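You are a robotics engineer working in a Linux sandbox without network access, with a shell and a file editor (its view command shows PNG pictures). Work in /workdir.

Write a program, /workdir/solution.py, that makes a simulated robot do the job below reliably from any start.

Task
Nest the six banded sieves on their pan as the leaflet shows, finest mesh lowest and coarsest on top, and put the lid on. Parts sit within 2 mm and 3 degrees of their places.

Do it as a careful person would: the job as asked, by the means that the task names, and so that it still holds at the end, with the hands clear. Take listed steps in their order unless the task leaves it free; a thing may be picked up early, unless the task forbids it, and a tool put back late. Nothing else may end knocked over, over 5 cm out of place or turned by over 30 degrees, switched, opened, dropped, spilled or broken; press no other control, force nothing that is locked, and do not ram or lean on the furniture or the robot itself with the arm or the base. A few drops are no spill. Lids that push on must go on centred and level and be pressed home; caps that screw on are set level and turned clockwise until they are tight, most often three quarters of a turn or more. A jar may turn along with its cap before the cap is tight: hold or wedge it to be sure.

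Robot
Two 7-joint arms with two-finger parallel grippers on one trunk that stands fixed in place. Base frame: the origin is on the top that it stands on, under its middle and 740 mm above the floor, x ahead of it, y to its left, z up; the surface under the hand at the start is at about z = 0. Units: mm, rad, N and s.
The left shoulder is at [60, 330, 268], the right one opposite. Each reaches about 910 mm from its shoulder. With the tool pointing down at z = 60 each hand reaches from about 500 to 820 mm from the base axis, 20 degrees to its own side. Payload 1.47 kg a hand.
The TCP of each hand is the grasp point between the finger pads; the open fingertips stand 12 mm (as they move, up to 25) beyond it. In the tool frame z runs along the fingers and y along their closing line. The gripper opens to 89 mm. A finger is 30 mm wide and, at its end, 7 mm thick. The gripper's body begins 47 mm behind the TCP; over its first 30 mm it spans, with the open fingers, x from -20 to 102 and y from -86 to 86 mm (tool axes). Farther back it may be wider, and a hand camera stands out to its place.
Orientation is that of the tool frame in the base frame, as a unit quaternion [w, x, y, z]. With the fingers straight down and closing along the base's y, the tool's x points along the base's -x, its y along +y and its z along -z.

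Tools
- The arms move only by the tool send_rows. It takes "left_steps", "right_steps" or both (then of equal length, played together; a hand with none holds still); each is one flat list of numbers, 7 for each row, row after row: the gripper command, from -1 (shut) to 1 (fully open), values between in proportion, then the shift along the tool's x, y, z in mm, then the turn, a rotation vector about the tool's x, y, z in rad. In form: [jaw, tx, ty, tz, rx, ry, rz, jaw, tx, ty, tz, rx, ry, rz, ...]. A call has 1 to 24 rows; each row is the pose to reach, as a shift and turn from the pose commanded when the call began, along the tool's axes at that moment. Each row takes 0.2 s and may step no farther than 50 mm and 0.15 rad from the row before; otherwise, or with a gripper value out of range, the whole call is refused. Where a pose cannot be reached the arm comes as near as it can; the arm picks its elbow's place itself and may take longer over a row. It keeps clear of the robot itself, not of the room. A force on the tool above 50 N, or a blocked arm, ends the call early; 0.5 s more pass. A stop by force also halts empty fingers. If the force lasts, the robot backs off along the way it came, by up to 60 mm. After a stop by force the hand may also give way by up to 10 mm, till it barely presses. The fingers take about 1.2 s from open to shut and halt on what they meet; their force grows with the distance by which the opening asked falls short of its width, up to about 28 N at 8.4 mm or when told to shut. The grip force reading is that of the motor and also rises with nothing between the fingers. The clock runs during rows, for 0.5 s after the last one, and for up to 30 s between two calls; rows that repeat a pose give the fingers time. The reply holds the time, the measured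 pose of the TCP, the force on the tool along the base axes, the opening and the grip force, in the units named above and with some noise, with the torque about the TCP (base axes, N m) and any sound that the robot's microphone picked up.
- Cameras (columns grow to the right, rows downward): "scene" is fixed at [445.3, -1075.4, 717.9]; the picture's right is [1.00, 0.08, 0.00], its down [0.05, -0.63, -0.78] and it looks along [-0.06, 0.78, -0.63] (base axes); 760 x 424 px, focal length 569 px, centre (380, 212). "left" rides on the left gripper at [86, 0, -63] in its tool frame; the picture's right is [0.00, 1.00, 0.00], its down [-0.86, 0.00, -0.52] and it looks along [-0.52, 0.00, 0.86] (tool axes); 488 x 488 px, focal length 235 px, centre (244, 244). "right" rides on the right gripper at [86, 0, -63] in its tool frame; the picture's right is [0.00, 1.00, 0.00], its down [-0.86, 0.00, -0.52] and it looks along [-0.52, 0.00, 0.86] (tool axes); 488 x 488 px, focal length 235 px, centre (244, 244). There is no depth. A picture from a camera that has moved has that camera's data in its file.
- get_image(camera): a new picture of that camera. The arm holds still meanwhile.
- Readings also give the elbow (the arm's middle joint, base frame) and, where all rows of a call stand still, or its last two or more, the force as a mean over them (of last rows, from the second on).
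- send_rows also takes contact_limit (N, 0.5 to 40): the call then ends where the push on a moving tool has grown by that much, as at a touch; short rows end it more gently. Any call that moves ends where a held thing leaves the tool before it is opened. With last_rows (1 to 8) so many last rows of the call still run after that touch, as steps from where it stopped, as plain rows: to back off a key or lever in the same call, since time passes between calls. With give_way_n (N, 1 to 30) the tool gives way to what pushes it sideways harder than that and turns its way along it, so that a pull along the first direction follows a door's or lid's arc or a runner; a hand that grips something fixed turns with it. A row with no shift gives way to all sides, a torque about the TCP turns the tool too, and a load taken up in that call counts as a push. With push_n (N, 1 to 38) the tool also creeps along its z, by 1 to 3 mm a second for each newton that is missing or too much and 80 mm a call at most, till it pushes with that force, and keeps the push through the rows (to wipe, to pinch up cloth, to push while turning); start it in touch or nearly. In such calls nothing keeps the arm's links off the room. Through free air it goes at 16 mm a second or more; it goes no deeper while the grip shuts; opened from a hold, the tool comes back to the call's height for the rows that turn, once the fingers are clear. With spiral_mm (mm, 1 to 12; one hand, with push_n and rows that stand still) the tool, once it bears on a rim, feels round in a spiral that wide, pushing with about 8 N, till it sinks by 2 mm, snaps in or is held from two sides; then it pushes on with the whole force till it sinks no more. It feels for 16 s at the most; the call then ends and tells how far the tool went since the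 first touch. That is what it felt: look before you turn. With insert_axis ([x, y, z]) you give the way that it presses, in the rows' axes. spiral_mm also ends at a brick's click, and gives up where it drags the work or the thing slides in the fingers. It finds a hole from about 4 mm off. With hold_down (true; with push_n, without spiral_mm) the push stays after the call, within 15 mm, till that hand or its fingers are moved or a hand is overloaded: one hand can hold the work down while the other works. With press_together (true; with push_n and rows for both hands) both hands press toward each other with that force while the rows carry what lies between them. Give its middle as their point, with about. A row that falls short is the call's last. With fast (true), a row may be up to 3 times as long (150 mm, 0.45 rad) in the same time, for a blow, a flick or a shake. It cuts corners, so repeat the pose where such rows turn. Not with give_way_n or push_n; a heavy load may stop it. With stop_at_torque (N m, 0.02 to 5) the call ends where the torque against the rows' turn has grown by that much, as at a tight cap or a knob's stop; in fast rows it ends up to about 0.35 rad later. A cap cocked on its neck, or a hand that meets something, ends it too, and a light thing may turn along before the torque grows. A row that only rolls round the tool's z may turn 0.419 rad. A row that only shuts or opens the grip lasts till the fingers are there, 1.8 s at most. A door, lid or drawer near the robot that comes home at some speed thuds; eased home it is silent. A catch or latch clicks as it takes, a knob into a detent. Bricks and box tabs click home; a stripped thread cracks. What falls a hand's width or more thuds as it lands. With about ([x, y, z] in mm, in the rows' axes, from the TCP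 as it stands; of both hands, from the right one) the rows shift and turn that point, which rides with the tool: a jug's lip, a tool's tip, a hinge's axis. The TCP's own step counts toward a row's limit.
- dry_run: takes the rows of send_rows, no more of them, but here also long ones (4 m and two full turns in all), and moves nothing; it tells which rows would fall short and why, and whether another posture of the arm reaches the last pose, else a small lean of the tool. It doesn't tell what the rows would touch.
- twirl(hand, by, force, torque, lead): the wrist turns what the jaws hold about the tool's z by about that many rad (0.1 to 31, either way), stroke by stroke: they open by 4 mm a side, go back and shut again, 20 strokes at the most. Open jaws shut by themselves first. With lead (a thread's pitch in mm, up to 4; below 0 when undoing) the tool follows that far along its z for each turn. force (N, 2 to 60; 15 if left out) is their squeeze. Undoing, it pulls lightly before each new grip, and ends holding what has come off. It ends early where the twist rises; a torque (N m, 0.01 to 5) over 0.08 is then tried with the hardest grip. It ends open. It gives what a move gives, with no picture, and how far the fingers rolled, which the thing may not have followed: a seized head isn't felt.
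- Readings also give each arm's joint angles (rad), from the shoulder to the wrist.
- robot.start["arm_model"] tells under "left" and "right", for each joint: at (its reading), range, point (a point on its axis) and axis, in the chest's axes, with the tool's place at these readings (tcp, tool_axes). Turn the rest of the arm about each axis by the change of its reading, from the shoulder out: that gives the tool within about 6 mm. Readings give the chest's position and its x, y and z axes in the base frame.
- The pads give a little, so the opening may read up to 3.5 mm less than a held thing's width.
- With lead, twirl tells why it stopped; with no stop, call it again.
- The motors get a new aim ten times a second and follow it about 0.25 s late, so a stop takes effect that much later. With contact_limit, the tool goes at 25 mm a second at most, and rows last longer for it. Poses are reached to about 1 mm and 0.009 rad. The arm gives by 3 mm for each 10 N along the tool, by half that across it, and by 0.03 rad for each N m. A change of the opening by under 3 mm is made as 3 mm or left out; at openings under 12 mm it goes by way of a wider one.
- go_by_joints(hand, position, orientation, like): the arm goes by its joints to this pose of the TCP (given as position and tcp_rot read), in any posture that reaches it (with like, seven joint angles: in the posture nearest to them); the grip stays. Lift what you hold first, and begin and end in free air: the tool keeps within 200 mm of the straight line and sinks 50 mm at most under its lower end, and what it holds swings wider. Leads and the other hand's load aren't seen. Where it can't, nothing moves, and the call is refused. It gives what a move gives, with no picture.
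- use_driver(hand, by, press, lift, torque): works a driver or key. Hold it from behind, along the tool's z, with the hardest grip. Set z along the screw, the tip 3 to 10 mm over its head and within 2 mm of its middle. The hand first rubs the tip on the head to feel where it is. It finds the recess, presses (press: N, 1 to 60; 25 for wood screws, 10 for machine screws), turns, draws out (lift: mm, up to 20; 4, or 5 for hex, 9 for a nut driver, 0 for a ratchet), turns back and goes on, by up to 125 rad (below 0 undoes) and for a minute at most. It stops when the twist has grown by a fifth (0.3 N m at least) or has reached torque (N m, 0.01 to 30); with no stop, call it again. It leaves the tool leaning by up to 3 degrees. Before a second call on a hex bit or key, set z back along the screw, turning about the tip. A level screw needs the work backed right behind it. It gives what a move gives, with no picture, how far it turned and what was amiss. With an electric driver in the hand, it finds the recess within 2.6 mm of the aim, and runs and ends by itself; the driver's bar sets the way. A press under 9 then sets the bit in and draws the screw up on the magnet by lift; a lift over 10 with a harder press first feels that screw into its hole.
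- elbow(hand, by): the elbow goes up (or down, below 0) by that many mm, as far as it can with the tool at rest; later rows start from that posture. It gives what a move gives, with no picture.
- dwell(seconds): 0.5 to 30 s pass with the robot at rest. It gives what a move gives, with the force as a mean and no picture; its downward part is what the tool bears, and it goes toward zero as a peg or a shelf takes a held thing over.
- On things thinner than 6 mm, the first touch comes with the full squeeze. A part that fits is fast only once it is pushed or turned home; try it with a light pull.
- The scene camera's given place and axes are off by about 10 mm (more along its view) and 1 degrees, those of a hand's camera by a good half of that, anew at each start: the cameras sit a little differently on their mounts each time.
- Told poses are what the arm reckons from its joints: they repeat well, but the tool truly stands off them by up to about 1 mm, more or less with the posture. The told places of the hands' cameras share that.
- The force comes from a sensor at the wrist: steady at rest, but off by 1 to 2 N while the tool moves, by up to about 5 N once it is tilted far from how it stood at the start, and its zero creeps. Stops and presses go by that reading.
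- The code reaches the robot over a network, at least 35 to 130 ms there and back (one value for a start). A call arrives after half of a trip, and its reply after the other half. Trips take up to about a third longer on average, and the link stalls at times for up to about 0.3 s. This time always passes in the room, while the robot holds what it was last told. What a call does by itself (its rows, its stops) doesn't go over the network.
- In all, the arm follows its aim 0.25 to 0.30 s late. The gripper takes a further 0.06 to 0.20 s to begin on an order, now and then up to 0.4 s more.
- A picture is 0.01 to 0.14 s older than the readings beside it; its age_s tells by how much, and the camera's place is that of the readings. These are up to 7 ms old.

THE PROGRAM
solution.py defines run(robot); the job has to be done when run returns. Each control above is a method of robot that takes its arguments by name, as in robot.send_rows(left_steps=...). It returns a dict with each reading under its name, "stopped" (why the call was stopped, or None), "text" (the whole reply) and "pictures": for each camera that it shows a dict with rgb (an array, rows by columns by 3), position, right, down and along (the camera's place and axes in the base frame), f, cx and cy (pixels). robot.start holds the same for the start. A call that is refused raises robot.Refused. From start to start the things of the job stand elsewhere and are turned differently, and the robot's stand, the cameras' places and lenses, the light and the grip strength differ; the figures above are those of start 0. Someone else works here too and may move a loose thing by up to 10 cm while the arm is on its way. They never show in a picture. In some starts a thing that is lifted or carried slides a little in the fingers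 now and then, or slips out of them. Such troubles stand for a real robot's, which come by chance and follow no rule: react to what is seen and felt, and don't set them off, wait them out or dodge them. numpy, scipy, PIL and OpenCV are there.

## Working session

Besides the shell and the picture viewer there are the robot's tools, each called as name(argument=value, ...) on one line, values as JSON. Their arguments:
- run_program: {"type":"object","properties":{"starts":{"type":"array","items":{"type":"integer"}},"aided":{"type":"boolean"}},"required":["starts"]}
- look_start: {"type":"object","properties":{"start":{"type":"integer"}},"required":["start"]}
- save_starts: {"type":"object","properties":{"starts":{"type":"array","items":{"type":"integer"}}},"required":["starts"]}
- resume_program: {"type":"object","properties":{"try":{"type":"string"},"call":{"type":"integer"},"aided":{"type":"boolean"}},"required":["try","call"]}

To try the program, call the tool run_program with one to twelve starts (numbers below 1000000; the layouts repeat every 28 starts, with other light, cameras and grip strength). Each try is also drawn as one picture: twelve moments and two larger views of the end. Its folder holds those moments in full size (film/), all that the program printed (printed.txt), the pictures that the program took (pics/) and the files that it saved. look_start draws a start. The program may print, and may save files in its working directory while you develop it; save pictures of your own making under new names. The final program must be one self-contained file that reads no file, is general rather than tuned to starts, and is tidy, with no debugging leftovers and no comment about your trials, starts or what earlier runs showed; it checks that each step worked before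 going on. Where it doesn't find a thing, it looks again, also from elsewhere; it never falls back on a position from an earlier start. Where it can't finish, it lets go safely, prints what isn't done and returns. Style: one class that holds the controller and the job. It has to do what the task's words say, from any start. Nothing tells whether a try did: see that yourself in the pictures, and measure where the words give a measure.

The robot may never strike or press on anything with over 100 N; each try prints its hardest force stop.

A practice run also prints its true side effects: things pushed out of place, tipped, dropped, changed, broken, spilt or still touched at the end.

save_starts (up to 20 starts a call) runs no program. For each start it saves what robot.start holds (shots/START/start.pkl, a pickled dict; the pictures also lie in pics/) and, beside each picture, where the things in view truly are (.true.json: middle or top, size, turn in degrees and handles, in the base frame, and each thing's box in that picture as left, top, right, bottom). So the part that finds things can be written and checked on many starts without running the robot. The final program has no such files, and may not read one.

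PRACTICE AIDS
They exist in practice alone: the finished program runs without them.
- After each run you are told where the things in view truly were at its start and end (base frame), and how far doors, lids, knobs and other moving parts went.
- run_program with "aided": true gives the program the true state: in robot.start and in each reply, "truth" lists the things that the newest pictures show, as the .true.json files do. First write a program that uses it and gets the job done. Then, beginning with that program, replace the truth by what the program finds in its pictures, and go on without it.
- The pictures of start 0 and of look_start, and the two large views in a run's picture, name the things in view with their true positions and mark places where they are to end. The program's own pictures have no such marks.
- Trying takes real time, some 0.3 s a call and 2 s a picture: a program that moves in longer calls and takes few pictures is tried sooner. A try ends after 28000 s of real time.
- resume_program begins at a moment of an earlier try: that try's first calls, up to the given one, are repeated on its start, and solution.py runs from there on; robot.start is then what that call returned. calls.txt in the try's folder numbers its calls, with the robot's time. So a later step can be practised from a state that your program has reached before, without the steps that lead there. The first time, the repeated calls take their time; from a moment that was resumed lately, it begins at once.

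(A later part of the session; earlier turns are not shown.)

```bash
cd /workdir; cat dev/build.sh dev/p0_head.py dev/p1_motion.py
```

```text
#!/bin/bash
cd /workdir
cat dev/p0_head.py dev/p1_motion.py dev/p2_see.py dev/p3_parts.py dev/p4_job.py > solution.py
[ "$1" = dev ] && cat dev/wrap.py >> solution.py
python3 -m py_compile solution.py && rm -rf __pycache__; wc -l solution.py
"""Nest six banded sieves on their pan, finest mesh lowest, and put the lid on.

Units are mm, rad and N, in the base frame unless said otherwise. The place of a part is the middle
of its top rim (`centre`) and the direction that its open side, or the lid's knob, faces (`normal`).
"""
from collections import Counter
from itertools import product
from types import SimpleNamespace as Record

import cv2
import numpy as np
from scipy import ndimage
from scipy.optimize import least_squares
from scipy.sparse.csgraph import dijkstra
from scipy.spatial.transform import Rotation

HANDS = ("left", "right")
UP = np.array([0.0, 0.0, 1.0])

# The job, from the bottom of the stack to its top, as the leaflet shows it.
SIEVES = ("red", "blue", "yellow", "green", "white", "black")
ORDER = ("pan",) + SIEVES + ("lid",)
SHAPES = ("red", "pan", "yellow", "lid")  # in outline, the other sieves look like the red one
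SLACK = 1.5  # how far over its seat a part may stay
PATIENCE = 18  # steps for one part before the job is given up

# The parts.
HEIGHT = {"pan": 30.0, "lid": 11.0, **{name: 38.0 for name in SIEVES}}  # underside to top rim
SKIRT = 8.0  # how far a part sinks into the one below
RADIUS, BORE = 52.5, 49.5  # of the flat top of a rim, outside and inside
BAND_RADIUS, BAND_TOP, BAND_BOTTOM = 51.5, 4.3, 29.0  # the coloured band; depths under the rim
MESH_DEPTH = 27.3
WALL_GRIP = 50.0  # from a sieve's axis to the middle of the fingers that hold its wall
LID_RADIUS, LID_EDGE = 52.3, 2.0  # of the outline of the lid, and how thick it shows
KNOB_HEIGHT, KNOB_WIDTH = 22.0, 22.0
FACET = np.pi / 8  # rims aren't quite round: a part goes fully home once in each such turn

# Heights over a part's place: to look at it, to leave from under an overhang, and to align it.
HOVER, LOW_LIFT, ABOVE_SEAT = 70, 30, 50

# The places on the table that a search covers.
SEARCH_GRID = np.array(list(product(range(-200, 850, 50), range(-850, 850, 50))), float)

# The leaflet: a sheet that leans back from its front edge, over a flat foot.
SHEET_WIDTH, SHEET_LENGTH, SHEET_LEAN, SHEET_FOOT = 420.0, 297.0, 0.48, 195.0
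# Its drawings: across, up the sheet, width, height and how colourful each one is.
DRAWINGS = ((-154, 192, 68, 44, 1.0), (-76, 213, 70, 46, 1.0), (-76, 167, 70, 44, 0.5),
            (2, 217, 62, 38, 0.9), (2, 172, 62, 52, 0.45), (80, 219, 52, 34, 1.0),
            (80, 174, 52, 56, 0.4), (157, 220, 44, 30, 1.0), (157, 175, 44, 60, 0.4),
            (-156, 59, 42, 92, 0.45), (-78, 59, 38, 92, 0.4), (0, 59, 34, 92, 0.45),
            (80, 72, 50, 110, 0.9), (157, 70, 62, 62, 1.0))

# The arm's links, and spheres that cover it: link, centre in the link's frame, radius.
UPPER_ARM, FOREARM, WRIST = np.array([[52.5, 0, 293], [-77.5, 0, 342.5], [-76, 0, 247]])
ARM = np.array([
    (0, 0, 0, -250, 66), (0, -55, 0, -235, 42), (0, 0, 0, -190, 56), (0, 0, 0, -130, 56),
    (0, 0, 0, -70, 56), (0, 0, 0, 0, 60), (1, 0, 75, 0, 58), (1, 0, 80, 65, 56),
    (1, 0, 10, 110, 64), (2, 10, 10, 200, 56), (2, 52, 15, 293, 60), (3, 0, -75, 0, 55),
    (3, -60, -80, 65, 55), (3, -77, -5, 90, 58), (3, -77, 0, 170, 50), (4, 0, -30, -115, 45),
    (4, 0, -65, -55, 38), (4, 0, -55, 0, 48), (5, 0, 0, 0, 50), (5, -76, 0, -10, 50),
    (5, -76, 0, 50, 45), (6, 0, 0, -145, 52), (6, 0, 18, -110, 40), (6, 0, -18, -110, 40),
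    (6, 0, 22, -70, 32), (6, 0, -22, -70, 32), (6, -45, 0, -102, 32), (6, 58, 0, -92, 15),
    (6, 90, 0, -68, 22)], float)
LEVERS = np.array([600, 600, 300, 450, 250, 250, 110])  # about how far each joint moves things, per rad
COLUMN, SHOULDER, FORE = 6, 10, 15  # where the fixed column and the shoulder end, and the wrist begins
# One finger: x, y, z and radius in the tool frame, and the share of the opening that adds to y.
FINGER = np.array([(-8, 4, 15, 10, 0.5), (8, 4, 15, 10, 0.5), (0, 8, -3, 18, 0.5),
                   (0, 16, -25, 20, 0.5), (0, 42, -45, 24, 0.25)])
FULL_OPENING = 89.0
CAMERA = np.array([86.0, 0.0, -63.0])  # in the tool frame
# The mast between the arms, with its foot, bracket and head.
MAST = np.array([(0, 0, 10, 52), (0, 0, 55, 50), (58, 12, 102, 24), (58, -12, 102, 24), (25, 0, 102, 32), (-70, 0, 110, 45),
                 (-110, 0, 820, 110)]
                + [(-160 * t, 0, 110 + 600 * t, 30) for t in np.linspace(0, 1, 18)], float)


class SieveStacker:
    """The controller of both arms, and the job."""

    class Retry(Exception):
        """A step didn't work out; look again and try anew."""

    def __init__(self, robot):
        self.robot = robot
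        self.state = robot.start
        model = robot.start["arm_model"]
        chest = np.array(robot.start["chest position"], float)
        self.shoulder = {h: chest + model[h]["point"][0] for h in HANDS}
        self.mirror = {h: np.sign(model[h]["axis"][0][2]) for h in HANDS}
        self.limits = {h: np.array(model[h]["range"], float) for h in HANDS}
        self.opening = {h: FULL_OPENING for h in HANDS}  # as last asked for
        self.mount = {h: np.zeros(6) for h in HANDS}  # true shift and turn of each hand camera
        self.calibrated = set()
        self.parts = {}  # name -> place, of the parts that have been found and aren't in a hand
        self.stacked = ["pan"]
        self.table_spots = []  # where parts have been seen standing on the table
        self.held = None  # hand, name and place (tool frame) of the part being carried
        self.leaflet = None
        self.wall = None
        self.working = None  # the hand that was used last
        self.resting = None  # the hand that waits out of the way
        self.margin = 2.0  # the least gap between the covering spheres at a grip
        self.fallen = set()  # the parts that have slipped out of the fingers
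        self.interest = None  # how much each place of the search grid is worth a look
        self.search_around((self.pose("left")[0] + self.pose("right")[0]) / 2)
        self.random = np.random.default_rng(0)

    # ------------------------------------------------------------------ kinematics

    @staticmethod
    def unit(v):
        return v / np.maximum(np.linalg.norm(v, axis=-1, keepdims=True), 1e-9)

    @staticmethod
    def turn(axis, angle):
        """Rotation matrices about the y or the z axis."""
        angle = np.asarray(angle, float)
        i, j = {"y": (2, 0), "z": (0, 1)}[axis]
        matrix = np.tile(np.eye(3), angle.shape + (1, 1))
        matrix[..., i, i] = matrix[..., j, j] = np.cos(angle)
        matrix[..., j, i] = np.sin(angle)
        matrix[..., i, j] = -np.sin(angle)
        return matrix

    def pointing_down(self, yaw):
        """Tool axes with the fingers straight down and the camera facing the heading `yaw`."""
        return self.turn("z", yaw) @ np.diag([-1.0, 1.0, -1.0])

    def tipping(self, start, end):
        """The shortest rotation that takes one direction to another."""
        axis = np.cross(start, end)
        angle = np.arctan2(np.linalg.norm(axis), start @ end)
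        return Rotation.from_rotvec(self.unit(axis) * angle).as_matrix()

    def links(self, hand, q):
        """Origins and axes of an arm's seven link frames, for rows of joint angles."""
        q, m = np.atleast_2d(q), self.mirror[hand]
        axes = [np.tile(np.eye(3), (len(q), 1, 1))]
        axes.append(self.turn("z", m * q[:, 0]) @ self.turn("y", q[:, 1]))
        for axis, angle in (("z", m * q[:, 2]), ("y", q[:, 3]), ("z", m * q[:, 4]),
                            ("y", q[:, 5]), ("z", m * q[:, 6] + np.pi)):
            axes.append(axes[-1] @ self.turn(axis, angle))
        shoulder = np.tile(self.shoulder[hand], (len(q), 1))
        elbow = shoulder + axes[2] @ UPPER_ARM
        wrist = elbow + axes[3] @ FOREARM
        origins = [shoulder, shoulder, shoulder, elbow, wrist, wrist, wrist + axes[5] @ WRIST]
        return np.stack(origins, 1), np.stack(axes, 1)

    def solve(self, hand, position, axes, swing=0.0):
        """Elbow-up joint angles for rows of tool poses, NaN where there are none.

        `swing` turns the wrist about the tool, out of the upright plane through the shoulder.
        """
        reach = np.atleast_2d(position) - self.shoulder[hand]
        axes = np.broadcast_to(axes, (len(reach), 3, 3))
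        heading = np.arctan2(reach[:, 1], reach[:, 0]) + swing
        z6 = axes[:, :, 2]
        y6 = self.unit(np.cross(np.c_[np.cos(heading), np.sin(heading), 0 * heading], z6))
        x6 = np.cross(y6, z6)
        wrist = reach - WRIST[0] * x6 - WRIST[2] * z6
        upper, fore = np.linalg.norm(UPPER_ARM), np.linalg.norm(FOREARM)
        with np.errstate(invalid="ignore"):
            bend = np.arccos(((wrist ** 2).sum(1) - upper ** 2 - fore ** 2) / (2 * upper * fore))
            q4 = bend + np.arctan2(*UPPER_ARM[::2]) - np.arctan2(*FOREARM[::2])
            seen = self.turn("y", -q4) @ UPPER_ARM + FOREARM  # the wrist in the forearm's axes
            along_x, along_z = (wrist * x6).sum(1), (wrist * z6).sum(1)
            q6 = np.arctan2(-along_x, along_z) - np.arccos(seen[:, 2] / np.hypot(along_x, along_z))
        z4 = np.cos(q6)[:, None] * z6 - np.sin(q6)[:, None] * x6
        x4 = (wrist - seen[:, 2:] * z4) / seen[:, :1]
        y4 = np.cross(z4, x4)
        r3 = np.stack([x4, y4, z4], -1) @ self.turn("y", -q4)
        side = np.where(r3[:, 2, 0] <= 0, 1.0, -1.0)
        q1 = np.arctan2(side * r3[:, 1, 2], side * r3[:, 0, 2])
        q2 = side * np.arccos(np.clip(r3[:, 2, 2], -1, 1))
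        q3 = np.arctan2(side * r3[:, 2, 1], -side * r3[:, 2, 0])
        q5 = np.arctan2(-(y6 * x4).sum(1), (y6 * y4).sum(1))
        q7 = np.arctan2(-(axes[:, :, 0] * y6).sum(1), -(axes[:, :, 0] * x6).sum(1))
        m = self.mirror[hand]
        q = np.c_[m * q1, q2, m * q3, q4, m * q5, (q6 + np.pi) % (2 * np.pi) - np.pi, m * q7]
        room = np.array([0.1, 0.1, 1.6, 0.04, 1.0, 0.1, 0.3])  # kept to each joint's stops
        low, high = self.limits[hand].T
        q[~((q > low + room) & (q < high - room) & (bend[:, None] > 0.3)).all(1)] = np.nan
        return q

    def joints(self, hand):
        return np.array(self.state[hand + "_joint angles"], float)

    def pose(self, hand):
        w, x, y, z = self.state[hand + "_tcp_rot"]
        position = np.array(self.state[hand + "_position"], float)
        return position, Rotation.from_quat([x, y, z, w]).as_matrix()

    # ------------------------------------------------------------------ keeping clear

    def spheres(self, hand, q, opening, load=None):
        """Centres and radii of spheres over the arm, its fingers and its load, in this order."""
        table = [ARM * [1, 1, self.mirror[hand], 1, 1]]
        for side in (-1, 1):
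            y = side * (FINGER[:, 1] + opening * FINGER[:, 4])
            table.append(np.c_[np.full(len(y), 6), FINGER[:, 0], y, FINGER[:, 2:4]])
        if load is not None:
            size = max(HEIGHT[load.name] / 2, 12)
            middle = load.centre - load.normal * HEIGHT[load.name] / 2
            ring = middle + (RADIUS + 4 - size) * self.around(load.normal, 14)
            table.append(np.c_[np.full(len(ring), 6), ring, np.full(len(ring), size + 2)])
        table = np.vstack(table)
        link = table[:, 0].astype(int)
        origins, axes = self.links(hand, q)
        return origins[:, link] + np.einsum("nsij,sj->nsi", axes[:, link], table[:, 1:4]), table[:, 4]

    def around(self, normal, count):
        """Evenly spread directions square to `normal`."""
        first = self.unit(np.cross(normal, [0, 1, 0] if abs(normal[1]) < 0.9 else [1, 0, 0]))
        angle = np.linspace(0, 2 * np.pi, count, endpoint=False)[:, None]
        return np.cos(angle) * first + np.sin(angle) * np.cross(normal, first)

    @staticmethod
    def other(hand):
        return HANDS[1 - HANDS.index(hand)]

    @staticmethod
    def part_distance(part, points):
        """How far points are outside the cylinder that encloses a part."""
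        offset = points - part.centre
        height = offset @ part.normal
        out = np.sqrt(np.maximum((offset ** 2).sum(-1) - height ** 2, 0)) - RADIUS
        above = np.maximum(height - (KNOB_HEIGHT if part.name == "lid" else 0),
                           -HEIGHT[part.name] - height)
        return np.hypot(np.maximum(out, 0), np.maximum(above, 0)) + np.minimum(np.maximum(out, above), 0)

    def room_distance(self, points):
        """How far points are from the leaflet and from the strip along the wall behind it."""
        offset = points - self.leaflet.origin
        behind = offset @ self.leaflet.back
        sheet = np.maximum.reduce([
            points[..., 2] * np.sin(SHEET_LEAN) - behind * np.cos(SHEET_LEAN),
            -behind, behind - SHEET_FOOT, points[..., 2] - SHEET_LENGTH * np.cos(SHEET_LEAN),
            np.abs(offset @ self.leaflet.across) - SHEET_WIDTH / 2])
        strip = np.where(points[..., 2] < 150, 115.0, 80.0)  # things along the wall, and fittings on it
        return np.minimum(sheet - 12, self.wall.distance - strip - points @ self.wall.normal)

    def clearance(self, hand, q, opening, load=None, touching=(), other_q=None):
        """The least gap of an arm and its load to anything else, for rows of joint angles.

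        The fingers and the load may touch the table and the parts named in `touching`.
        """
        q = np.atleast_2d(q)
        result = np.full(len(q), -np.inf)
        valid = ~np.isnan(q).any(1)
        if not valid.any():
            return result
        centres, radii = self.spheres(hand, q[valid], opening, load)
        moving, size = centres[:, COLUMN:], radii[COLUMN:]
        gripping = np.arange(COLUMN, len(radii)) >= len(ARM)
        gap = np.where(gripping & bool(touching), np.inf, moving[..., 2])
        gap = np.minimum(gap, self.room_distance(moving))
        for part in self.parts.values():
            if load is None or part.name != load.name:
                distance = self.part_distance(part, moving)
                gap = np.minimum(gap, np.where(gripping & (part.name in touching), np.inf, distance))
        other = self.other(hand)
        fixed, fixed_size = self.spheres(
            other, self.joints(other) if other_q is None else other_q, FULL_OPENING)
        fixed, fixed_size = np.vstack([fixed[0], MAST[:, :3]]), np.r_[fixed_size + 10, MAST[:, 3]]
        squares = (moving ** 2).sum(-1)[..., None] - 2 * moving @ fixed.T + (fixed ** 2).sum(1)
        gap = np.minimum(gap, (np.sqrt(np.maximum(squares, 0)) - fixed_size).min(-1)) - size
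        own = np.linalg.norm(centres[:, FORE:, None] - centres[:, None, :SHOULDER], axis=-1)
        own = (own - radii[FORE:, None] - radii[:SHOULDER]).min((1, 2))
        result[valid] = np.minimum(gap.min(1), own + 8)
        return result

    def route(self, hand, start, goal, opening, load=None, other_q=None, effort=3, known=None):
        """Postures that lead freely from `start` to `goal` by straight moves of the joints, or None.

        `known` is such a route that was found earlier; it is kept if it is still free.
        """
        def gaps(q):
            return self.clearance(hand, q, opening, load, other_q=other_q)

        def free(first, last):
            steps = np.linspace(first, last, int(np.abs(last - first) @ LEVERS / 15) + 2)
            near_ends = np.abs(steps[:, None] - ends) @ LEVERS / 15 + end_gaps - 1.5  # these may be tight
            needed = np.minimum(near_ends.min(1), wanted)
            return (gaps(steps[::5]) >= needed[::5]).all() and (gaps(steps) >= needed).all()

        ends = np.array([start, goal])
        end_gaps = gaps(ends)
        tool = self.links(hand, ends)[0][:, 6]
        radius, heading = np.hypot(*(tool - self.shoulder[hand])[:, :2].T), ends[:, 0] + ends[:, 2] * np.cos(ends[:, 1])
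        wanted = 7
        if known and all(free(first, last) for first, last in zip([start, *known], known)):
            return known
        for wanted, count, wide in ((18, 150, 0.4), (18, 500, 1.0), (10, 900, 1.0))[:effort]:
            if free(start, goal):
                return [goal]
            share, chance = self.random.uniform(-0.1, 1.1, count), wide * self.random.normal(size=(4, count))
            vias = self.high_postures(
                hand, np.interp(share, [0, 1], heading) + 0.2 * chance[0],
                np.clip(np.interp(share, [0, 1], radius) + 120 * chance[1], 180, 690),
                np.interp(share, [0, 1], tool[:, 2]) + 150 * np.abs(chance[2]),
                np.interp(share, [0, 1], ends[:, 6]) + chance[3])
            nodes = np.vstack([ends, vias[gaps(vias) >= wanted][:300]])
            costs = (np.abs(nodes[:, None] - nodes) @ LEVERS) ** 2 + 3e4
            tested = set()
            for _ in range(150):
                previous = dijkstra(costs, indices=1, return_predecessors=True)[1]
                path = [0]
                while previous[path[-1]] >= 0:
                    path.append(previous[path[-1]])
                blocked = [leg for leg in zip(path, path[1:]) if leg not in tested and not free(*nodes[list(leg)])]
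                tested.update(zip(path, path[1:]))
                if len(path) == 1:
                    break
                if not blocked:
                    way = [0]
                    while way[-1] < len(path) - 1:
                        way.append(next(i for i in range(len(path) - 1, way[-1], -1)
                                        if i == way[-1] + 1 or free(nodes[path[way[-1]]], nodes[path[i]])))
                    return [nodes[path[i]] for i in way[1:]]
                for first, last in blocked:
                    costs[first, last] = costs[last, first] = np.inf
        return None

    # ------------------------------------------------------------------ moving

    def load_of(self, hand):
        return self.held if self.held is not None and self.held.hand == hand else None

    def call(self, control, **arguments):
        """Use a control that moves or waits; tell why it stopped early, if it did."""
        try:
            self.state = getattr(self.robot, control)(**arguments)
        except self.robot.Refused as refusal:
            raise self.Retry(f"{control} was refused: {refusal}")
        if self.held is not None and not self.grip_holds(self.held.hand, self.held.name):
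            part, self.held = self.held_place(), None
            self.fallen.add(part.name)
            self.search_around(part.centre)
            raise self.Retry(f"the {part.name} part slipped out of the fingers")
        return self.state["stopped"]

    def grip_holds(self, hand, name):
        return self.state[hand + "_opening"] > (KNOB_WIDTH - 6 if name == "lid" else 1.5)

    def play(self, hand, steps, **manner):
        """Send one hand along rows of shifts and turns, with the grip as it is."""
        rows = np.c_[np.full(len(steps), 2 * self.opening[hand] / FULL_OPENING - 1), steps]
        stopped = self.call("send_rows", **{hand + "_steps": rows.ravel().tolist()}, **manner)
        if stopped and "contact_limit" not in manner:
            raise self.Retry(f"the {hand} hand was stopped: {stopped}")
        return bool(stopped)

    def move(self, hand, position, axes=None, step=25.0, **manner):
        """Take the tool along a straight line; with a contact limit, tell whether it met something."""
        here, facing = self.pose(hand)
        shift = facing.T @ (position - here)
        spin = np.zeros(3) if axes is None else Rotation.from_matrix(facing.T @ axes).as_rotvec()
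        count = int(np.clip(max(np.linalg.norm(shift) / step, np.linalg.norm(spin) / 0.1), 0, 22)) + 1
        return self.play(hand, np.outer([*np.arange(1, count + 1) / count, 1], np.r_[shift, spin]), **manner)

    def rise(self, hand, by, step=25.0):
        self.move(hand, self.pose(hand)[0] + by * UP, step=step)

    def set_opening(self, hand, opening):
        if opening != self.opening[hand]:
            self.opening[hand] = opening
            self.play(hand, np.zeros((2, 6)))

    def travel(self, hand, goal, known=None):
        """Take an arm to a posture along a free route."""
        start = self.joints(hand)
        if np.abs(goal - start).max() < 0.02:
            return
        path = self.route(hand, start, goal, self.opening[hand], self.load_of(hand), known=known)
        if path is None:
            raise self.Retry(f"no free way for the {hand} arm")
        for end in path:
            legs = int(np.abs((end - start)[:4]).max() / 1.1) + 1
            for q in np.linspace(start, end, legs + 1)[1:]:
                origins, axes = self.links(hand, q)
                x, y, z, w = Rotation.from_matrix(axes[0, 6]).as_quat().tolist()
                stopped = self.call("go_by_joints", hand=hand, position=origins[0, 6].tolist(),
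                                    orientation=[w, x, y, z], like=q.tolist())
                if stopped:
                    raise self.Retry(f"the {hand} arm was stopped: {stopped}")
            start = end

    def high_postures(self, hand, heading, radius, height, roll):
        """Postures with the fingers straight down. `heading` counts from straight ahead toward the
        other arm, `roll` from the turn of the hand at which its camera looks back at the shoulder."""
        heading, radius, height, roll = np.broadcast_arrays(heading, radius, height, roll)
        heading, roll = heading * self.mirror[hand], roll * self.mirror[hand]
        spots = self.shoulder[hand][:2] + radius[:, None] * np.c_[np.cos(heading), np.sin(heading)]
        return self.solve(hand, np.c_[spots, height], self.pointing_down(heading + np.pi - roll))

    def rest_posture(self, hand):
        """Where an arm waits: drawn in, and turned to its own side as far as the wall lets it."""
        options = self.high_postures(hand, np.arange(0.6, -1.45, -0.1), 270.0, 440.0, -1.4)
        centres, radii = self.spheres(hand, options, FULL_OPENING)
        free = (self.room_distance(centres) - radii)[:, FORE:].min(1) > 30
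        return options[-1] if free.all() else options[max(np.argmin(free) - 1, 0)]

    def make_way_for(self, hand):
        """Send the other arm to its rest, unless it is there."""
        if self.resting != self.other(hand):
            self.working, self.resting = self.other(hand), None
            self.travel(self.working, self.rest_posture(self.working))
        self.working, self.resting = hand, self.other(hand)

    # ------------------------------------------------------------------ choosing grips

    @staticmethod
    def grip_on(hand, name, side):
        """A part's place in the tool frame: a sieve is held by its wall, the lid by its knob."""
        centre = [0, 0, 28.5] if name == "lid" else [0, side * WALL_GRIP, 2.0]
        return Record(hand=hand, name=name, centre=np.array(centre, float), normal=-UP)

    @staticmethod
    def opening_for(name):
        return KNOB_WIDTH + 20 if name == "lid" else 24.0

    def approaches(self, grip, place, lifts, turning=False):
        """Ways for a hand to be at a part's place with this grip, and to be straight above it.

        `lifts` pairs each height with whether the hand holds the part there. Gives the tool's axes
        and the posture at each lift for every way that is free, the best way first. With `turning`
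        the hand also needs room to turn the part a little to either side.
        """
        hand = grip.hand
        yaw, swing = (a.ravel() for a in np.meshgrid(np.arange(36) * np.pi / 18, [0, -0.4, 0.4, -0.8, 0.8]))
        axes = self.tipping(UP, place.normal) @ self.pointing_down(yaw)
        position = place.centre - axes @ grip.centre
        touching = [grip.name] + [name for name, part in self.parts.items()
                                  if np.hypot(*(part.centre - place.centre)[:2]) < 100]
        rest = self.rest_posture(self.other(hand))
        gap, postures = np.full(len(yaw), np.inf), {}
        for lift, loaded in lifts:
            q = postures[lift] = self.solve(hand, position + lift * place.normal, axes, swing)
            q[gap < self.margin] = np.nan
            gap = np.minimum(gap, self.clearance(hand, q, self.opening_for(grip.name),
                                                 grip if loaded else None, touching, rest))
        if turning:
            gap = ndimage.minimum_filter1d(gap.reshape(-1, 36), 3, mode="wrap").ravel()
        cost = (60 / (np.clip(gap, 0, 40) + 4) - np.minimum(gap, 0) + 4 * np.abs(swing) + 0.3 * np.abs(q[:, 6]) ** 2
                + 8 * np.maximum(q[:, 3] - 2.85, 0) + 3 * np.maximum(1.2 - q[:, 3], 0))
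        return [Record(cost=cost[i], axes=axes[i], q={lift: q[i] for lift, q in postures.items()})
                for i in np.argsort(cost) if gap[i] > self.margin]

    def ways_onto(self, grip, seat):
        return self.approaches(grip, seat, [(lift, True) for lift in (0, HOVER, 25, ABOVE_SEAT)], True)

    def plan_transfer(self, part, seat):
        """The grip, lift and postures with which to take a part and bring it over a seat."""
        options = []
        for hand in HANDS:
            for side in (1,) if part.name == "lid" else (1, -1):
                grip = self.grip_on(hand, part.name, side)
                puts = self.ways_onto(grip, seat)
                for lift, penalty in ((HOVER, 0), (LOW_LIFT, 6)) if puts else ():
                    picks = self.approaches(grip, part, [(0, False), (LOW_LIFT, True), (HOVER, lift == HOVER)])
                    for pick, put in product(picks[:12], puts[:6]):
                        cost = pick.cost + put.cost + 0.5 * abs(pick.q[0][6] - put.q[0][6]) + penalty
                        cost += 2.5 * (hand != self.working) + 2.5 * (hand not in self.calibrated)
                        options.append(Record(cost=cost, grip=grip, pick=pick, put=put, lift=lift))
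        options.sort(key=lambda option: option.cost)
        for effort, plan in product((1, 3), options[:2] + options[2::max(len(options) // 10, 1)]):
            hand = plan.grip.hand
            rest = self.rest_posture(self.other(hand))
            plan.carry = self.route(hand, plan.pick.q[plan.lift], plan.put.q[ABOVE_SEAT], 5.0, plan.grip, rest, effort)
            plan.reach = plan.carry and self.route(
                hand, self.joints(hand), plan.pick.q[HOVER], self.opening_for(part.name), None, rest, effort)
            if plan.reach:
                return plan
        return None
```

```bash
cd /workdir; cat dev/p2_see.py
```

```text
    # ------------------------------------------------------------------ pictures

    def look(self, camera):
        try:
            return self.prepare(camera, self.robot.get_image(camera=camera)["pictures"][camera])
        except self.robot.Refused as refusal:
            raise self.Retry(f"no picture from the {camera} camera: {refusal}")

    def prepare(self, camera, picture):
        """A picture with the table's tint and brightness taken out, and what stands before it."""
        rgb = np.asarray(picture["rgb"], np.float32)
        samples = rgb[::4, ::4].reshape(-1, 3)
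        samples = samples[(samples.min(1) > 45) & (samples.max(1) < 250)]
        tints = samples / samples.mean(1, keepdims=True)
        tint = np.ones(3)
        for width in (0.2, 0.12, 0.08, 0.05):
            weights = np.exp(-((tints - tint) ** 2).sum(1) / width ** 2) + 1e-12
            tint = weights @ tints / weights.sum()
        colour = (rgb / (tint * (weights @ samples.mean(1)) / weights.sum())).astype(np.float32)
        red, green, blue = cv2.split(colour)
        gold = np.maximum(np.minimum(red - blue, 1.6 * (green - blue)), 0)
        blocks = [MAST]
        for hand in HANDS:
            centres, radii = self.spheres(hand, self.joints(hand), self.state[hand + "_opening"])
            blocks.append(np.c_[centres[0], radii])
        blocks = np.vstack(blocks)
        position = np.array(picture["position"], float)
        axes = np.array([picture["right"], picture["down"], picture["along"]], float).T
        return self.mounted(Record(
            camera=camera, told=(position, axes), focal=picture["f"], colour=colour,
            gold=np.sqrt(gold + 0.1), light=np.sqrt(colour.mean(2) + 0.05),
            middle=np.array([picture["cx"], picture["cy"]]) - 0.5,
            blocks=blocks[np.linalg.norm(blocks[:, :3] - position, axis=1) > blocks[:, 3] + 30]))

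    def mounted(self, view, mount=None):
        """The view with its camera's place corrected by how it truly sits on its mount."""
        mount = self.mount.get(view.camera, np.zeros(6)) if mount is None else mount
        position, axes = view.told
        return Record(**{**vars(view), "position": position + axes @ mount[:3],
                         "axes": axes @ Rotation.from_rotvec(mount[3:]).as_matrix()})

    @staticmethod
    def project(view, points):
        local = (points - view.position) @ view.axes
        return view.middle + view.focal * local[..., :2] / np.maximum(local[..., 2:], 1e-3)

    @staticmethod
    def sample(image, pixels):
        """An image's values at a grid of pixels."""
        pixels = np.clip(pixels, -10, 3000).astype(np.float32)
        return cv2.remap(image, pixels, None, cv2.INTER_LINEAR, borderMode=cv2.BORDER_REPLICATE)

    def in_sight(self, view, points, covers=()):
        """Which points lie in a picture, hidden neither by the robot nor by the parts `covers`."""
        pixels = self.project(view, points)
        seen = ((pixels > 2) & (pixels < np.array(view.gold.shape[::-1]) - 3)).all(-1)
        rays = (points - view.position)[seen]
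        length = np.linalg.norm(rays, axis=-1, keepdims=True)
        offset = view.blocks[:, :3] - view.position
        along = (rays / length) @ offset.T
        free = ~((along > 0) & (along < length)
                 & ((offset ** 2).sum(1) - along ** 2 < view.blocks[:, 3] ** 2)).any(1)
        for part in covers:
            for depth in np.linspace(0, HEIGHT[part.name] - SKIRT, 4):
                middle = part.centre - depth * part.normal - view.position
                share = (middle @ part.normal / (rays @ part.normal))[:, None]
                free &= ((np.linalg.norm(share * rays - middle, axis=1) > RADIUS + 2.5)
                         | (np.abs(share[:, 0] - 0.5) > 0.5))
        seen[seen] = free
        return seen

    # ------------------------------------------------------------------ the leaflet and the wall

    def find_leaflet(self, view):
        """Where the pattern of the leaflet's drawings best fits a picture, and how well."""
        cell = 7.0
        across, up = np.meshgrid(np.arange(-900, 900, cell), np.arange(0, 260, cell))
        x = across[0, :int(SHEET_WIDTH / cell)] + 900 - SHEET_WIDTH / 2
        pattern = sum(ink * (np.abs(x - a) < w / 2) * (np.abs(up[:, :1] - b) < h / 2) for a, b, w, h, ink in DRAWINGS)
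        pattern = cv2.GaussianBlur(pattern.astype(np.float32), (0, 0), 1.0)
        rows, columns = np.indices(view.gold.shape)
        rays = np.dstack([(np.dstack([columns, rows]) - view.middle) / view.focal, np.ones(rows.shape)])
        far = (view.position + self.unit(rays[::4, ::4]) @ view.axes.T * 1500)
        free = cv2.resize(self.in_sight(view, far).astype(np.float32), view.gold.shape[::-1])
        smooth = cv2.GaussianBlur(view.colour, (0, 0), 1.5)
        source = np.dstack([np.minimum(np.ptp(smooth, axis=2) / (smooth.max(2) + 0.3), 0.45), free])

        def fit(yaw, distance):
            back, side = np.array([[np.cos(yaw), np.sin(yaw), 0], [np.sin(yaw), -np.cos(yaw), 0]])
            slope = back * np.sin(SHEET_LEAN) + UP * np.cos(SHEET_LEAN)
            corner = distance * back - 900 * side - view.position
            if corner @ np.cross(side, slope) > -30:
                return -1.0, None
            lens = np.array([[view.focal, 0, view.middle[0]], [0, view.focal, view.middle[1]], [0, 0, 1]])
            warp = lens @ view.axes.T @ np.c_[cell * side, cell * slope, corner]
            ink, seen = cv2.split(cv2.warpPerspective(source, warp, across.shape[::-1],
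                                                      flags=cv2.INTER_LINEAR | cv2.WARP_INVERSE_MAP))
            seen *= warp[2, 0] * (across + 900) / cell + warp[2, 1] * up / cell + warp[2, 2] > 0
            count, first, second = (np.convolve((seen * ink ** power).sum(0), np.ones(len(x)), "valid") + 1e-6
                                    for power in range(3))
            both, drawn, squares = (cv2.matchTemplate(image, mask, cv2.TM_CCORR)[0] for image, mask in (
                (seen * ink, pattern), (seen, pattern), (seen, pattern ** 2)))
            spread = np.abs((second - first ** 2 / count + 0.5) * (squares - drawn ** 2 / count)) + 1e-3
            score = (both - first * drawn / count) / np.sqrt(spread) * (count / pattern.size) ** 0.35
            best = score.argmax()
            origin = distance * back + (across[0, best] + SHEET_WIDTH / 2) * side
            return score[best], Record(origin=origin, back=back, across=side, score=score[best])

        trials = [(yaw, distance) for yaw in np.arange(-1.4, 1.4, 0.07) for distance in range(200, 850, 18)]
        _, leaflet = max((fit(*trial) for trial in trials), key=lambda result: result[0])
        for turn, shift in ((0.035, 9), (0.012, 3)) if leaflet else ():
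            yaws = np.arctan2(leaflet.back[1], leaflet.back[0]) + turn * np.arange(-3, 4)
            _, leaflet = max((fit(yaw, leaflet.origin[:2] @ [np.cos(yaw), np.sin(yaw)] + shift * step)
                              for yaw in yaws for step in range(-3, 4)), key=lambda result: result[0])
        return leaflet

    def find_wall(self, views):
        """The line behind the leaflet at which the grey of the table ends."""
        across, behind = np.meshgrid(np.arange(-700, 700, 10.0), np.arange(60, 460, 5.0))
        points = self.leaflet.origin + across[..., None] * self.leaflet.across + behind[..., None] * self.leaflet.back
        votes = np.zeros(across.shape)
        for view in views:
            colour = self.sample(view.colour, self.project(view, points))
            seen = self.in_sight(view, points) & ~self.behind_leaflet(view, points)
            brown = np.clip((colour[..., 0] - colour[..., 2]) / (colour.mean(2) + 0.05), 0, 0.35)
            step = np.where(seen[6:] & seen[:-6], brown[6:] - brown[:-6], 0)
            votes[3:-3] += cv2.blur(step, (1, 5))
        lines = [(turn, distance) for turn in np.arange(-0.2, 0.2, 0.01) for distance in range(int(SHEET_FOOT), 340, 5)]
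        scores = [ndimage.map_coordinates(votes, [(distance - 60 - np.tan(turn) * across[0]) / 5,
                                                  np.arange(across.shape[1])], order=1).sum() for turn, distance in lines]
        turn, distance = lines[np.argmax(scores)] if max(scores) > 3 else (0.0, SHEET_FOOT)
        normal = self.leaflet.back * np.cos(turn) + self.leaflet.across * np.sin(turn)
        return Record(normal=normal, distance=(self.leaflet.origin + distance * self.leaflet.back) @ normal, score=max(scores))

    def behind_leaflet(self, view, points):
        """Which points the leaflet's sheet hides from a camera."""
        slope = self.leaflet.back * np.sin(SHEET_LEAN) + UP * np.cos(SHEET_LEAN)
        axes = np.c_[self.leaflet.across, slope, np.cross(self.leaflet.across, slope)]
        eye, target = (view.position - self.leaflet.origin) @ axes, (points - self.leaflet.origin) @ axes
        hit = eye + (target - eye) * (eye[2] / (eye[2] - target[..., 2:] + 1e-9))
        return ((eye[2] * target[..., 2] < 0) & (np.abs(hit[..., 0]) < SHEET_WIDTH / 2 + 15)
                & (np.abs(hit[..., 1] - SHEET_LENGTH / 2) < SHEET_LENGTH / 2 + 15))
```

```bash
cd /workdir; cat dev/p3_parts.py
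```

```text
    # ------------------------------------------------------------------ measuring parts

    def rim_edges(self, view, part, covers):
        """The edges of a part's rim, one row for each: their points, the way across them out of the
        brass, whether brightness rather than colour marks them, and whether the camera sees them."""
        out = self.around(part.normal, 120)
        inner, outer = part.centre + BORE * out, part.centre + RADIUS * out
        sight = self.unit(outer - view.position)
        side = self.unit(np.cross(sight, np.cross(part.normal, out)))
        never = np.zeros(len(out), bool)
        if part.name == "lid":
            points = part.centre + LID_RADIUS * out - LID_EDGE * np.outer(side @ part.normal < 0, part.normal)
            return points[None], side[None], never[None], self.in_sight(view, points[None], covers)
        golden = part.name in ("pan", "yellow")  # their walls look like brass all the way down
        wall = part.centre - (BAND_BOTTOM if golden else BAND_TOP) * part.normal + BAND_RADIUS * out
        near = ((wall - outer) * side).sum(1) > 0
        sunk = BORE * out - MESH_DEPTH * (sight / (sight @ part.normal)[:, None] - part.normal)
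        walled = np.linalg.norm(sunk, axis=1) > BORE + 3  # the inner wall lies behind the inner edge
        points = np.array([inner, np.where(near[:, None], wall, outer)])
        shown = [walled | (part.name != "pan"), ~(near & golden & (part.centre[2] > 50))]
        return points, np.array([-side, side]), np.array([walled, never]), self.in_sight(view, points, covers) & shown

    def fit_rim(self, view, part, spread, covers=()):
        """Fit a part's rim to a picture, within about `spread` (level, upright, tilt) of its place.

        The result also tells what share of the rim was in sight and what share of that was found.
        """
        prior = np.diag(np.array(spread, float)[[0, 0, 1, 2, 2, 2]] ** -2.0)
        moved = np.zeros(6)
        part = Record(name=part.name, centre=part.centre, normal=part.normal)
        reach = 1.3 * max(spread[:2]) * view.focal / np.linalg.norm(part.centre - view.position)
        for width in [*np.geomspace(max(reach, 1.5), 0.6, 5), 0, 0, 0]:  # in pixels; 0 for the finish
            points, sides, bright, seen = self.rim_edges(view, part, covers)
            if seen.any(0).mean() < 0.12:
                return None
            scale = view.focal / np.maximum((points - view.position) @ view.axes[:, 2], 20)[..., None]
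            steps = np.arange(-4 - 3 * width, 4.01 + 3 * width, 0.25)
            across = steps + np.where(bright, 0, 0.3)[..., None]  # colours bleed a little
            pixels = self.project(view, points[:, :, None] + (sides / scale)[:, :, None] * across[..., None])
            light, gold = (self.sample(image, pixels.reshape(-1, len(steps), 2)).reshape(across.shape)
                           for image in (view.light, view.gold))
            slopes = -4 * ndimage.gaussian_filter(np.where(bright[..., None], light, gold), (0, 1, 2.4),
                                                  order=(0, 0, 1), mode=("nearest", "wrap", "nearest"))[seen]
            effect = (np.concatenate([sides, np.cross(points - part.centre, sides)], -1) * scale)[seen]
            if width:
                strength = ndimage.gaussian_filter1d(np.tanh(np.maximum(slopes, -0.02) / 0.08), width, axis=1)
                shape = np.linalg.cholesky(np.linalg.inv(effect.T @ effect / len(effect) / width ** 2 + prior))
                trials = self.random.normal(size=(1500, 6)) * self.random.uniform(0, 1.2, (1500, 1)) @ shape.T
                index = np.clip(np.rint((trials @ effect.T - steps[0]) * 4).astype(int), 0, len(steps) - 1)
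                doubt = 0.004 * ((trials + moved) ** 2 @ np.diag(prior))
                change = trials[np.argmax(strength[np.arange(len(effect)), index].mean(1) - doubt)]
            else:
                peak = np.clip((slopes * np.exp(-steps ** 2 / 8)).argmax(1), 1, len(steps) - 2)
                before, top, after = (slopes[np.arange(len(peak)), peak + i] for i in (-1, 0, 1))
                offset = steps[peak] + 0.25 * np.clip((after - before) / np.maximum(
                    2 * (2 * top - before - after), 1e-6), -3, 3)
                weight = np.clip(top / 0.1, 0, 1) ** 2 / (1 + (offset / 0.5) ** 2)
                change = np.linalg.solve(effect.T @ (weight[:, None] * effect) + prior,
                                         effect.T @ (weight * offset) - prior @ moved)
            moved += change
            part.centre = part.centre + change[:3]
            part.normal = Rotation.from_rotvec(change[3:]).apply(part.normal)
        part.seen = seen.any(0).mean()
        part.found = np.mean((top > 0.025) & (np.abs(offset) < 0.9))
        part.offsets = np.full(seen.shape, np.nan); part.offsets[seen] = offset
        part.tops = np.full(seen.shape, np.nan); part.tops[seen] = top
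        return part

    def rings(self, view, height, covers=()):
        """Places at this height around which brass ends in a circle of a part's size."""
        cell, count = 3.0, 520
        corner = view.position[:2] + 250 * view.axes[:2, 2] - cell * count / 2
        points = np.dstack([corner + cell * np.indices((count, count)).T, np.full((count, count), height)])
        coarse = points[2::4, 2::4]
        seen = self.in_sight(view, coarse, covers) & ~self.behind_leaflet(view, coarse)
        seen = cv2.resize(seen.astype(np.float32), (count, count))
        flat = cv2.GaussianBlur(self.sample(view.gold, self.project(view, points)), (0, 0), 0.7)
        slope = np.array(np.gradient(flat)[::-1])
        slope *= seen / (np.hypot(*slope) + 0.04)
        offset = cell * (np.indices((41, 41))[::-1] - 20.0)
        ring = np.exp(-(np.hypot(*offset) - RADIUS) ** 2 / 12)
        ring /= ring.sum()
        score = sum(cv2.filter2D(slope[i], -1, -ring * offset[i] / RADIUS) for i in range(2))
        score /= np.maximum(cv2.filter2D(seen, -1, ring), 0.7)
        peaks = (score > 0.25) & (score == ndimage.maximum_filter(score, 19))
        return list(zip(score[peaks], points[peaks]))

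    def recognise(self, view, part, covers=()):
        """Which part the colours at this place show; None where the picture doesn't tell."""
        def colours(points):
            red, green, blue = cv2.split(self.sample(view.colour, self.project(view, points)) + 0.01)
            total = red + green + blue
            return total / 3, (red - green) / total, (green - blue) / total, self.in_sight(view, points, covers)

        out = self.around(part.normal, 120)
        sight = self.unit(part.centre - view.position)
        slant = sight / -(sight @ part.normal) + part.normal  # how far a ray goes sideways as it sinks
        depth = 0 if part.name == "lid" else BAND_BOTTOM
        disc = np.array([radius * out for radius in (22, 30, 36, 42)])
        light, _, yellow, seen = colours(part.centre - depth * part.normal + disc)
        seen &= np.linalg.norm(disc - depth * slant, axis=-1) < 45
        brass = np.mean(((yellow > 0.06) | (light > 1.2))[seen]) if seen.sum() > 15 else np.nan
        if part.name == "lid":
            knob_light, _, knob_yellow, _ = colours(part.centre + 0.7 * KNOB_HEIGHT * part.normal + 4 * out[None])
            dark = brass > 0.75 and np.median(knob_light) < 0.9 * np.median(light[seen])
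            return "lid" if dark and np.median(knob_yellow) < 0.06 else None

        wall = np.array([part.centre - depth * part.normal + BAND_RADIUS * out for depth in range(8, 25, 2)])
        rays = wall[4] - view.position
        facing = -(self.unit(rays) * out).sum(-1)
        width = facing * (BAND_BOTTOM - BAND_TOP) * view.focal / np.linalg.norm(rays, axis=-1)
        light, red, yellow, seen = colours(wall)
        seen = seen.all(0) & (width > 3) & (facing > max(0.15, 0.5 * facing.max()))
        if seen.sum() < 6:
            return None
        lettering = 2 * np.log(light[3:6].mean(0) / light[[0, -1]].mean(0))[seen].mean()  # lighter than the band
        light, red, yellow = (np.median(values[2:, seen]) for values in (light, red, yellow))
        grey = abs(red) < 0.04 and abs(yellow) < 0.05 and not brass > 0.5
        tests = {"red": red > 0.08 and yellow < 0.5 * red,
                 "blue": yellow < -0.04,
                 "green": red < -0.035 and yellow > 0.03,
                 "yellow": yellow > 0.1 and red > 0 and brass < 0.4,
                 "pan": yellow > max(0.07, red) and red > 0.03 and brass > 0.75,
                 "white": grey and light > 0.45 and light - lettering > 0.75 and width.max() > 5.5,
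                 "black": grey and light - lettering < 0.5}
        return next((name for name, passed in tests.items() if passed), None)

    def covers_of(self, view, centre):
        """The known parts, in a hand or not, that may hide a rim at this place."""
        parts = [part for part in self.parts.values() if np.linalg.norm(part.centre - centre) > 60]
        return parts + ([self.held_place()] if self.held is not None else [])

    def sightings(self, view):
        """The parts that a picture shows, standing on the table or as the top of the stack."""
        load = [self.held_place()] if self.held is not None else []
        top = self.stacked[-1]
        levels = [(self.rim_height(top) - HEIGHT[top], (top,))] * (top != "pan") + [(0.0, SHAPES)]
        found = []
        for base, shapes in levels:
            spots = [ring for height in (12, 28, 44) for ring in self.rings(view, base + height, load)]
            for _, spot in sorted(spots, key=lambda ring: -ring[0]):
                ray = spot - view.position
                if np.hypot(*ray[:2]) > -1.5 * ray[2] or any(np.linalg.norm(
                        self.seen_at(view, spot, part.centre[2]) - part.centre) < 50 for part in found):
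                    continue
                part = self.standing_at(view, spot, shapes, base, load)
                if part and (part.name == top if base else part.name not in self.stacked[1:]):
                    found.append(part)
        return found

    @staticmethod
    def seen_at(view, point, height):
        """The place at this height that a camera sees in line with a point."""
        ray = point - view.position
        return view.position + ray * (height - view.position[2]) / ray[2]

    def standing_at(self, view, spot, shapes, base, covers):
        """The part, standing at the height `base`, that a ring of brass belongs to; None if in doubt."""
        fits = []
        for shape in shapes:
            height = base + HEIGHT[shape]
            for depth in (0, BAND_BOTTOM) if shape in ("pan", "yellow") else (0,):
                centre = self.seen_at(view, spot, height - depth) + depth * UP
                fit = self.fit_rim(view, Record(name=shape, centre=centre, normal=UP), (5, 5, 0.01), covers)
                if fit and fit.seen > 0.5 and abs(fit.centre[2] - height) < 10 + 0.03 * (view.position[2] - height):
                    fit.found *= 0.8 if shape == "lid" else 1.0  # a mere outline fits the other parts too
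                    fits.append(fit)
        fits.sort(key=lambda fit: -fit.found)
        for fit in fits:
            if fit.found > max(0.8 if fit.name == "pan" else 0.7, fits[0].found - 0.1):
                name = self.recognise(view, fit, covers)
                if name == fit.name or (fit.name == "red" and name not in SHAPES + (None,)):
                    return Record(name=name, centre=self.seen_at(view, fit.centre, base + HEIGHT[name]), normal=UP)
        return None

    def lying_askew(self, view, name):
        """Where a picture shows a fallen part, which may lean on another or lie on the stack."""
        fits = []
        for height in (HEIGHT[name] + 10, HEIGHT[name] + 35, self.rim_height(name) + 5):
            for _, spot in sorted(self.rings(view, height), key=lambda ring: -ring[0])[:5]:
                fit = Record(name=name, centre=spot, normal=UP)
                for spread in ((12, 12, 0.25), (5, 5, 0.1)):
                    fit = fit and self.fit_rim(view, fit, spread)
                if fit and fit.seen > 0.5 and fit.found > 0.75 and self.recognise(view, fit) == name:
                    fits.append(fit)
        return max(fits, key=lambda fit: fit.found, default=None)

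    @staticmethod
    def rim_height(name):
        """How high the top rim of a part is in the finished stack."""
        return SKIRT + sum(HEIGHT[below] - SKIRT for below in ORDER[:ORDER.index(name) + 1])
```

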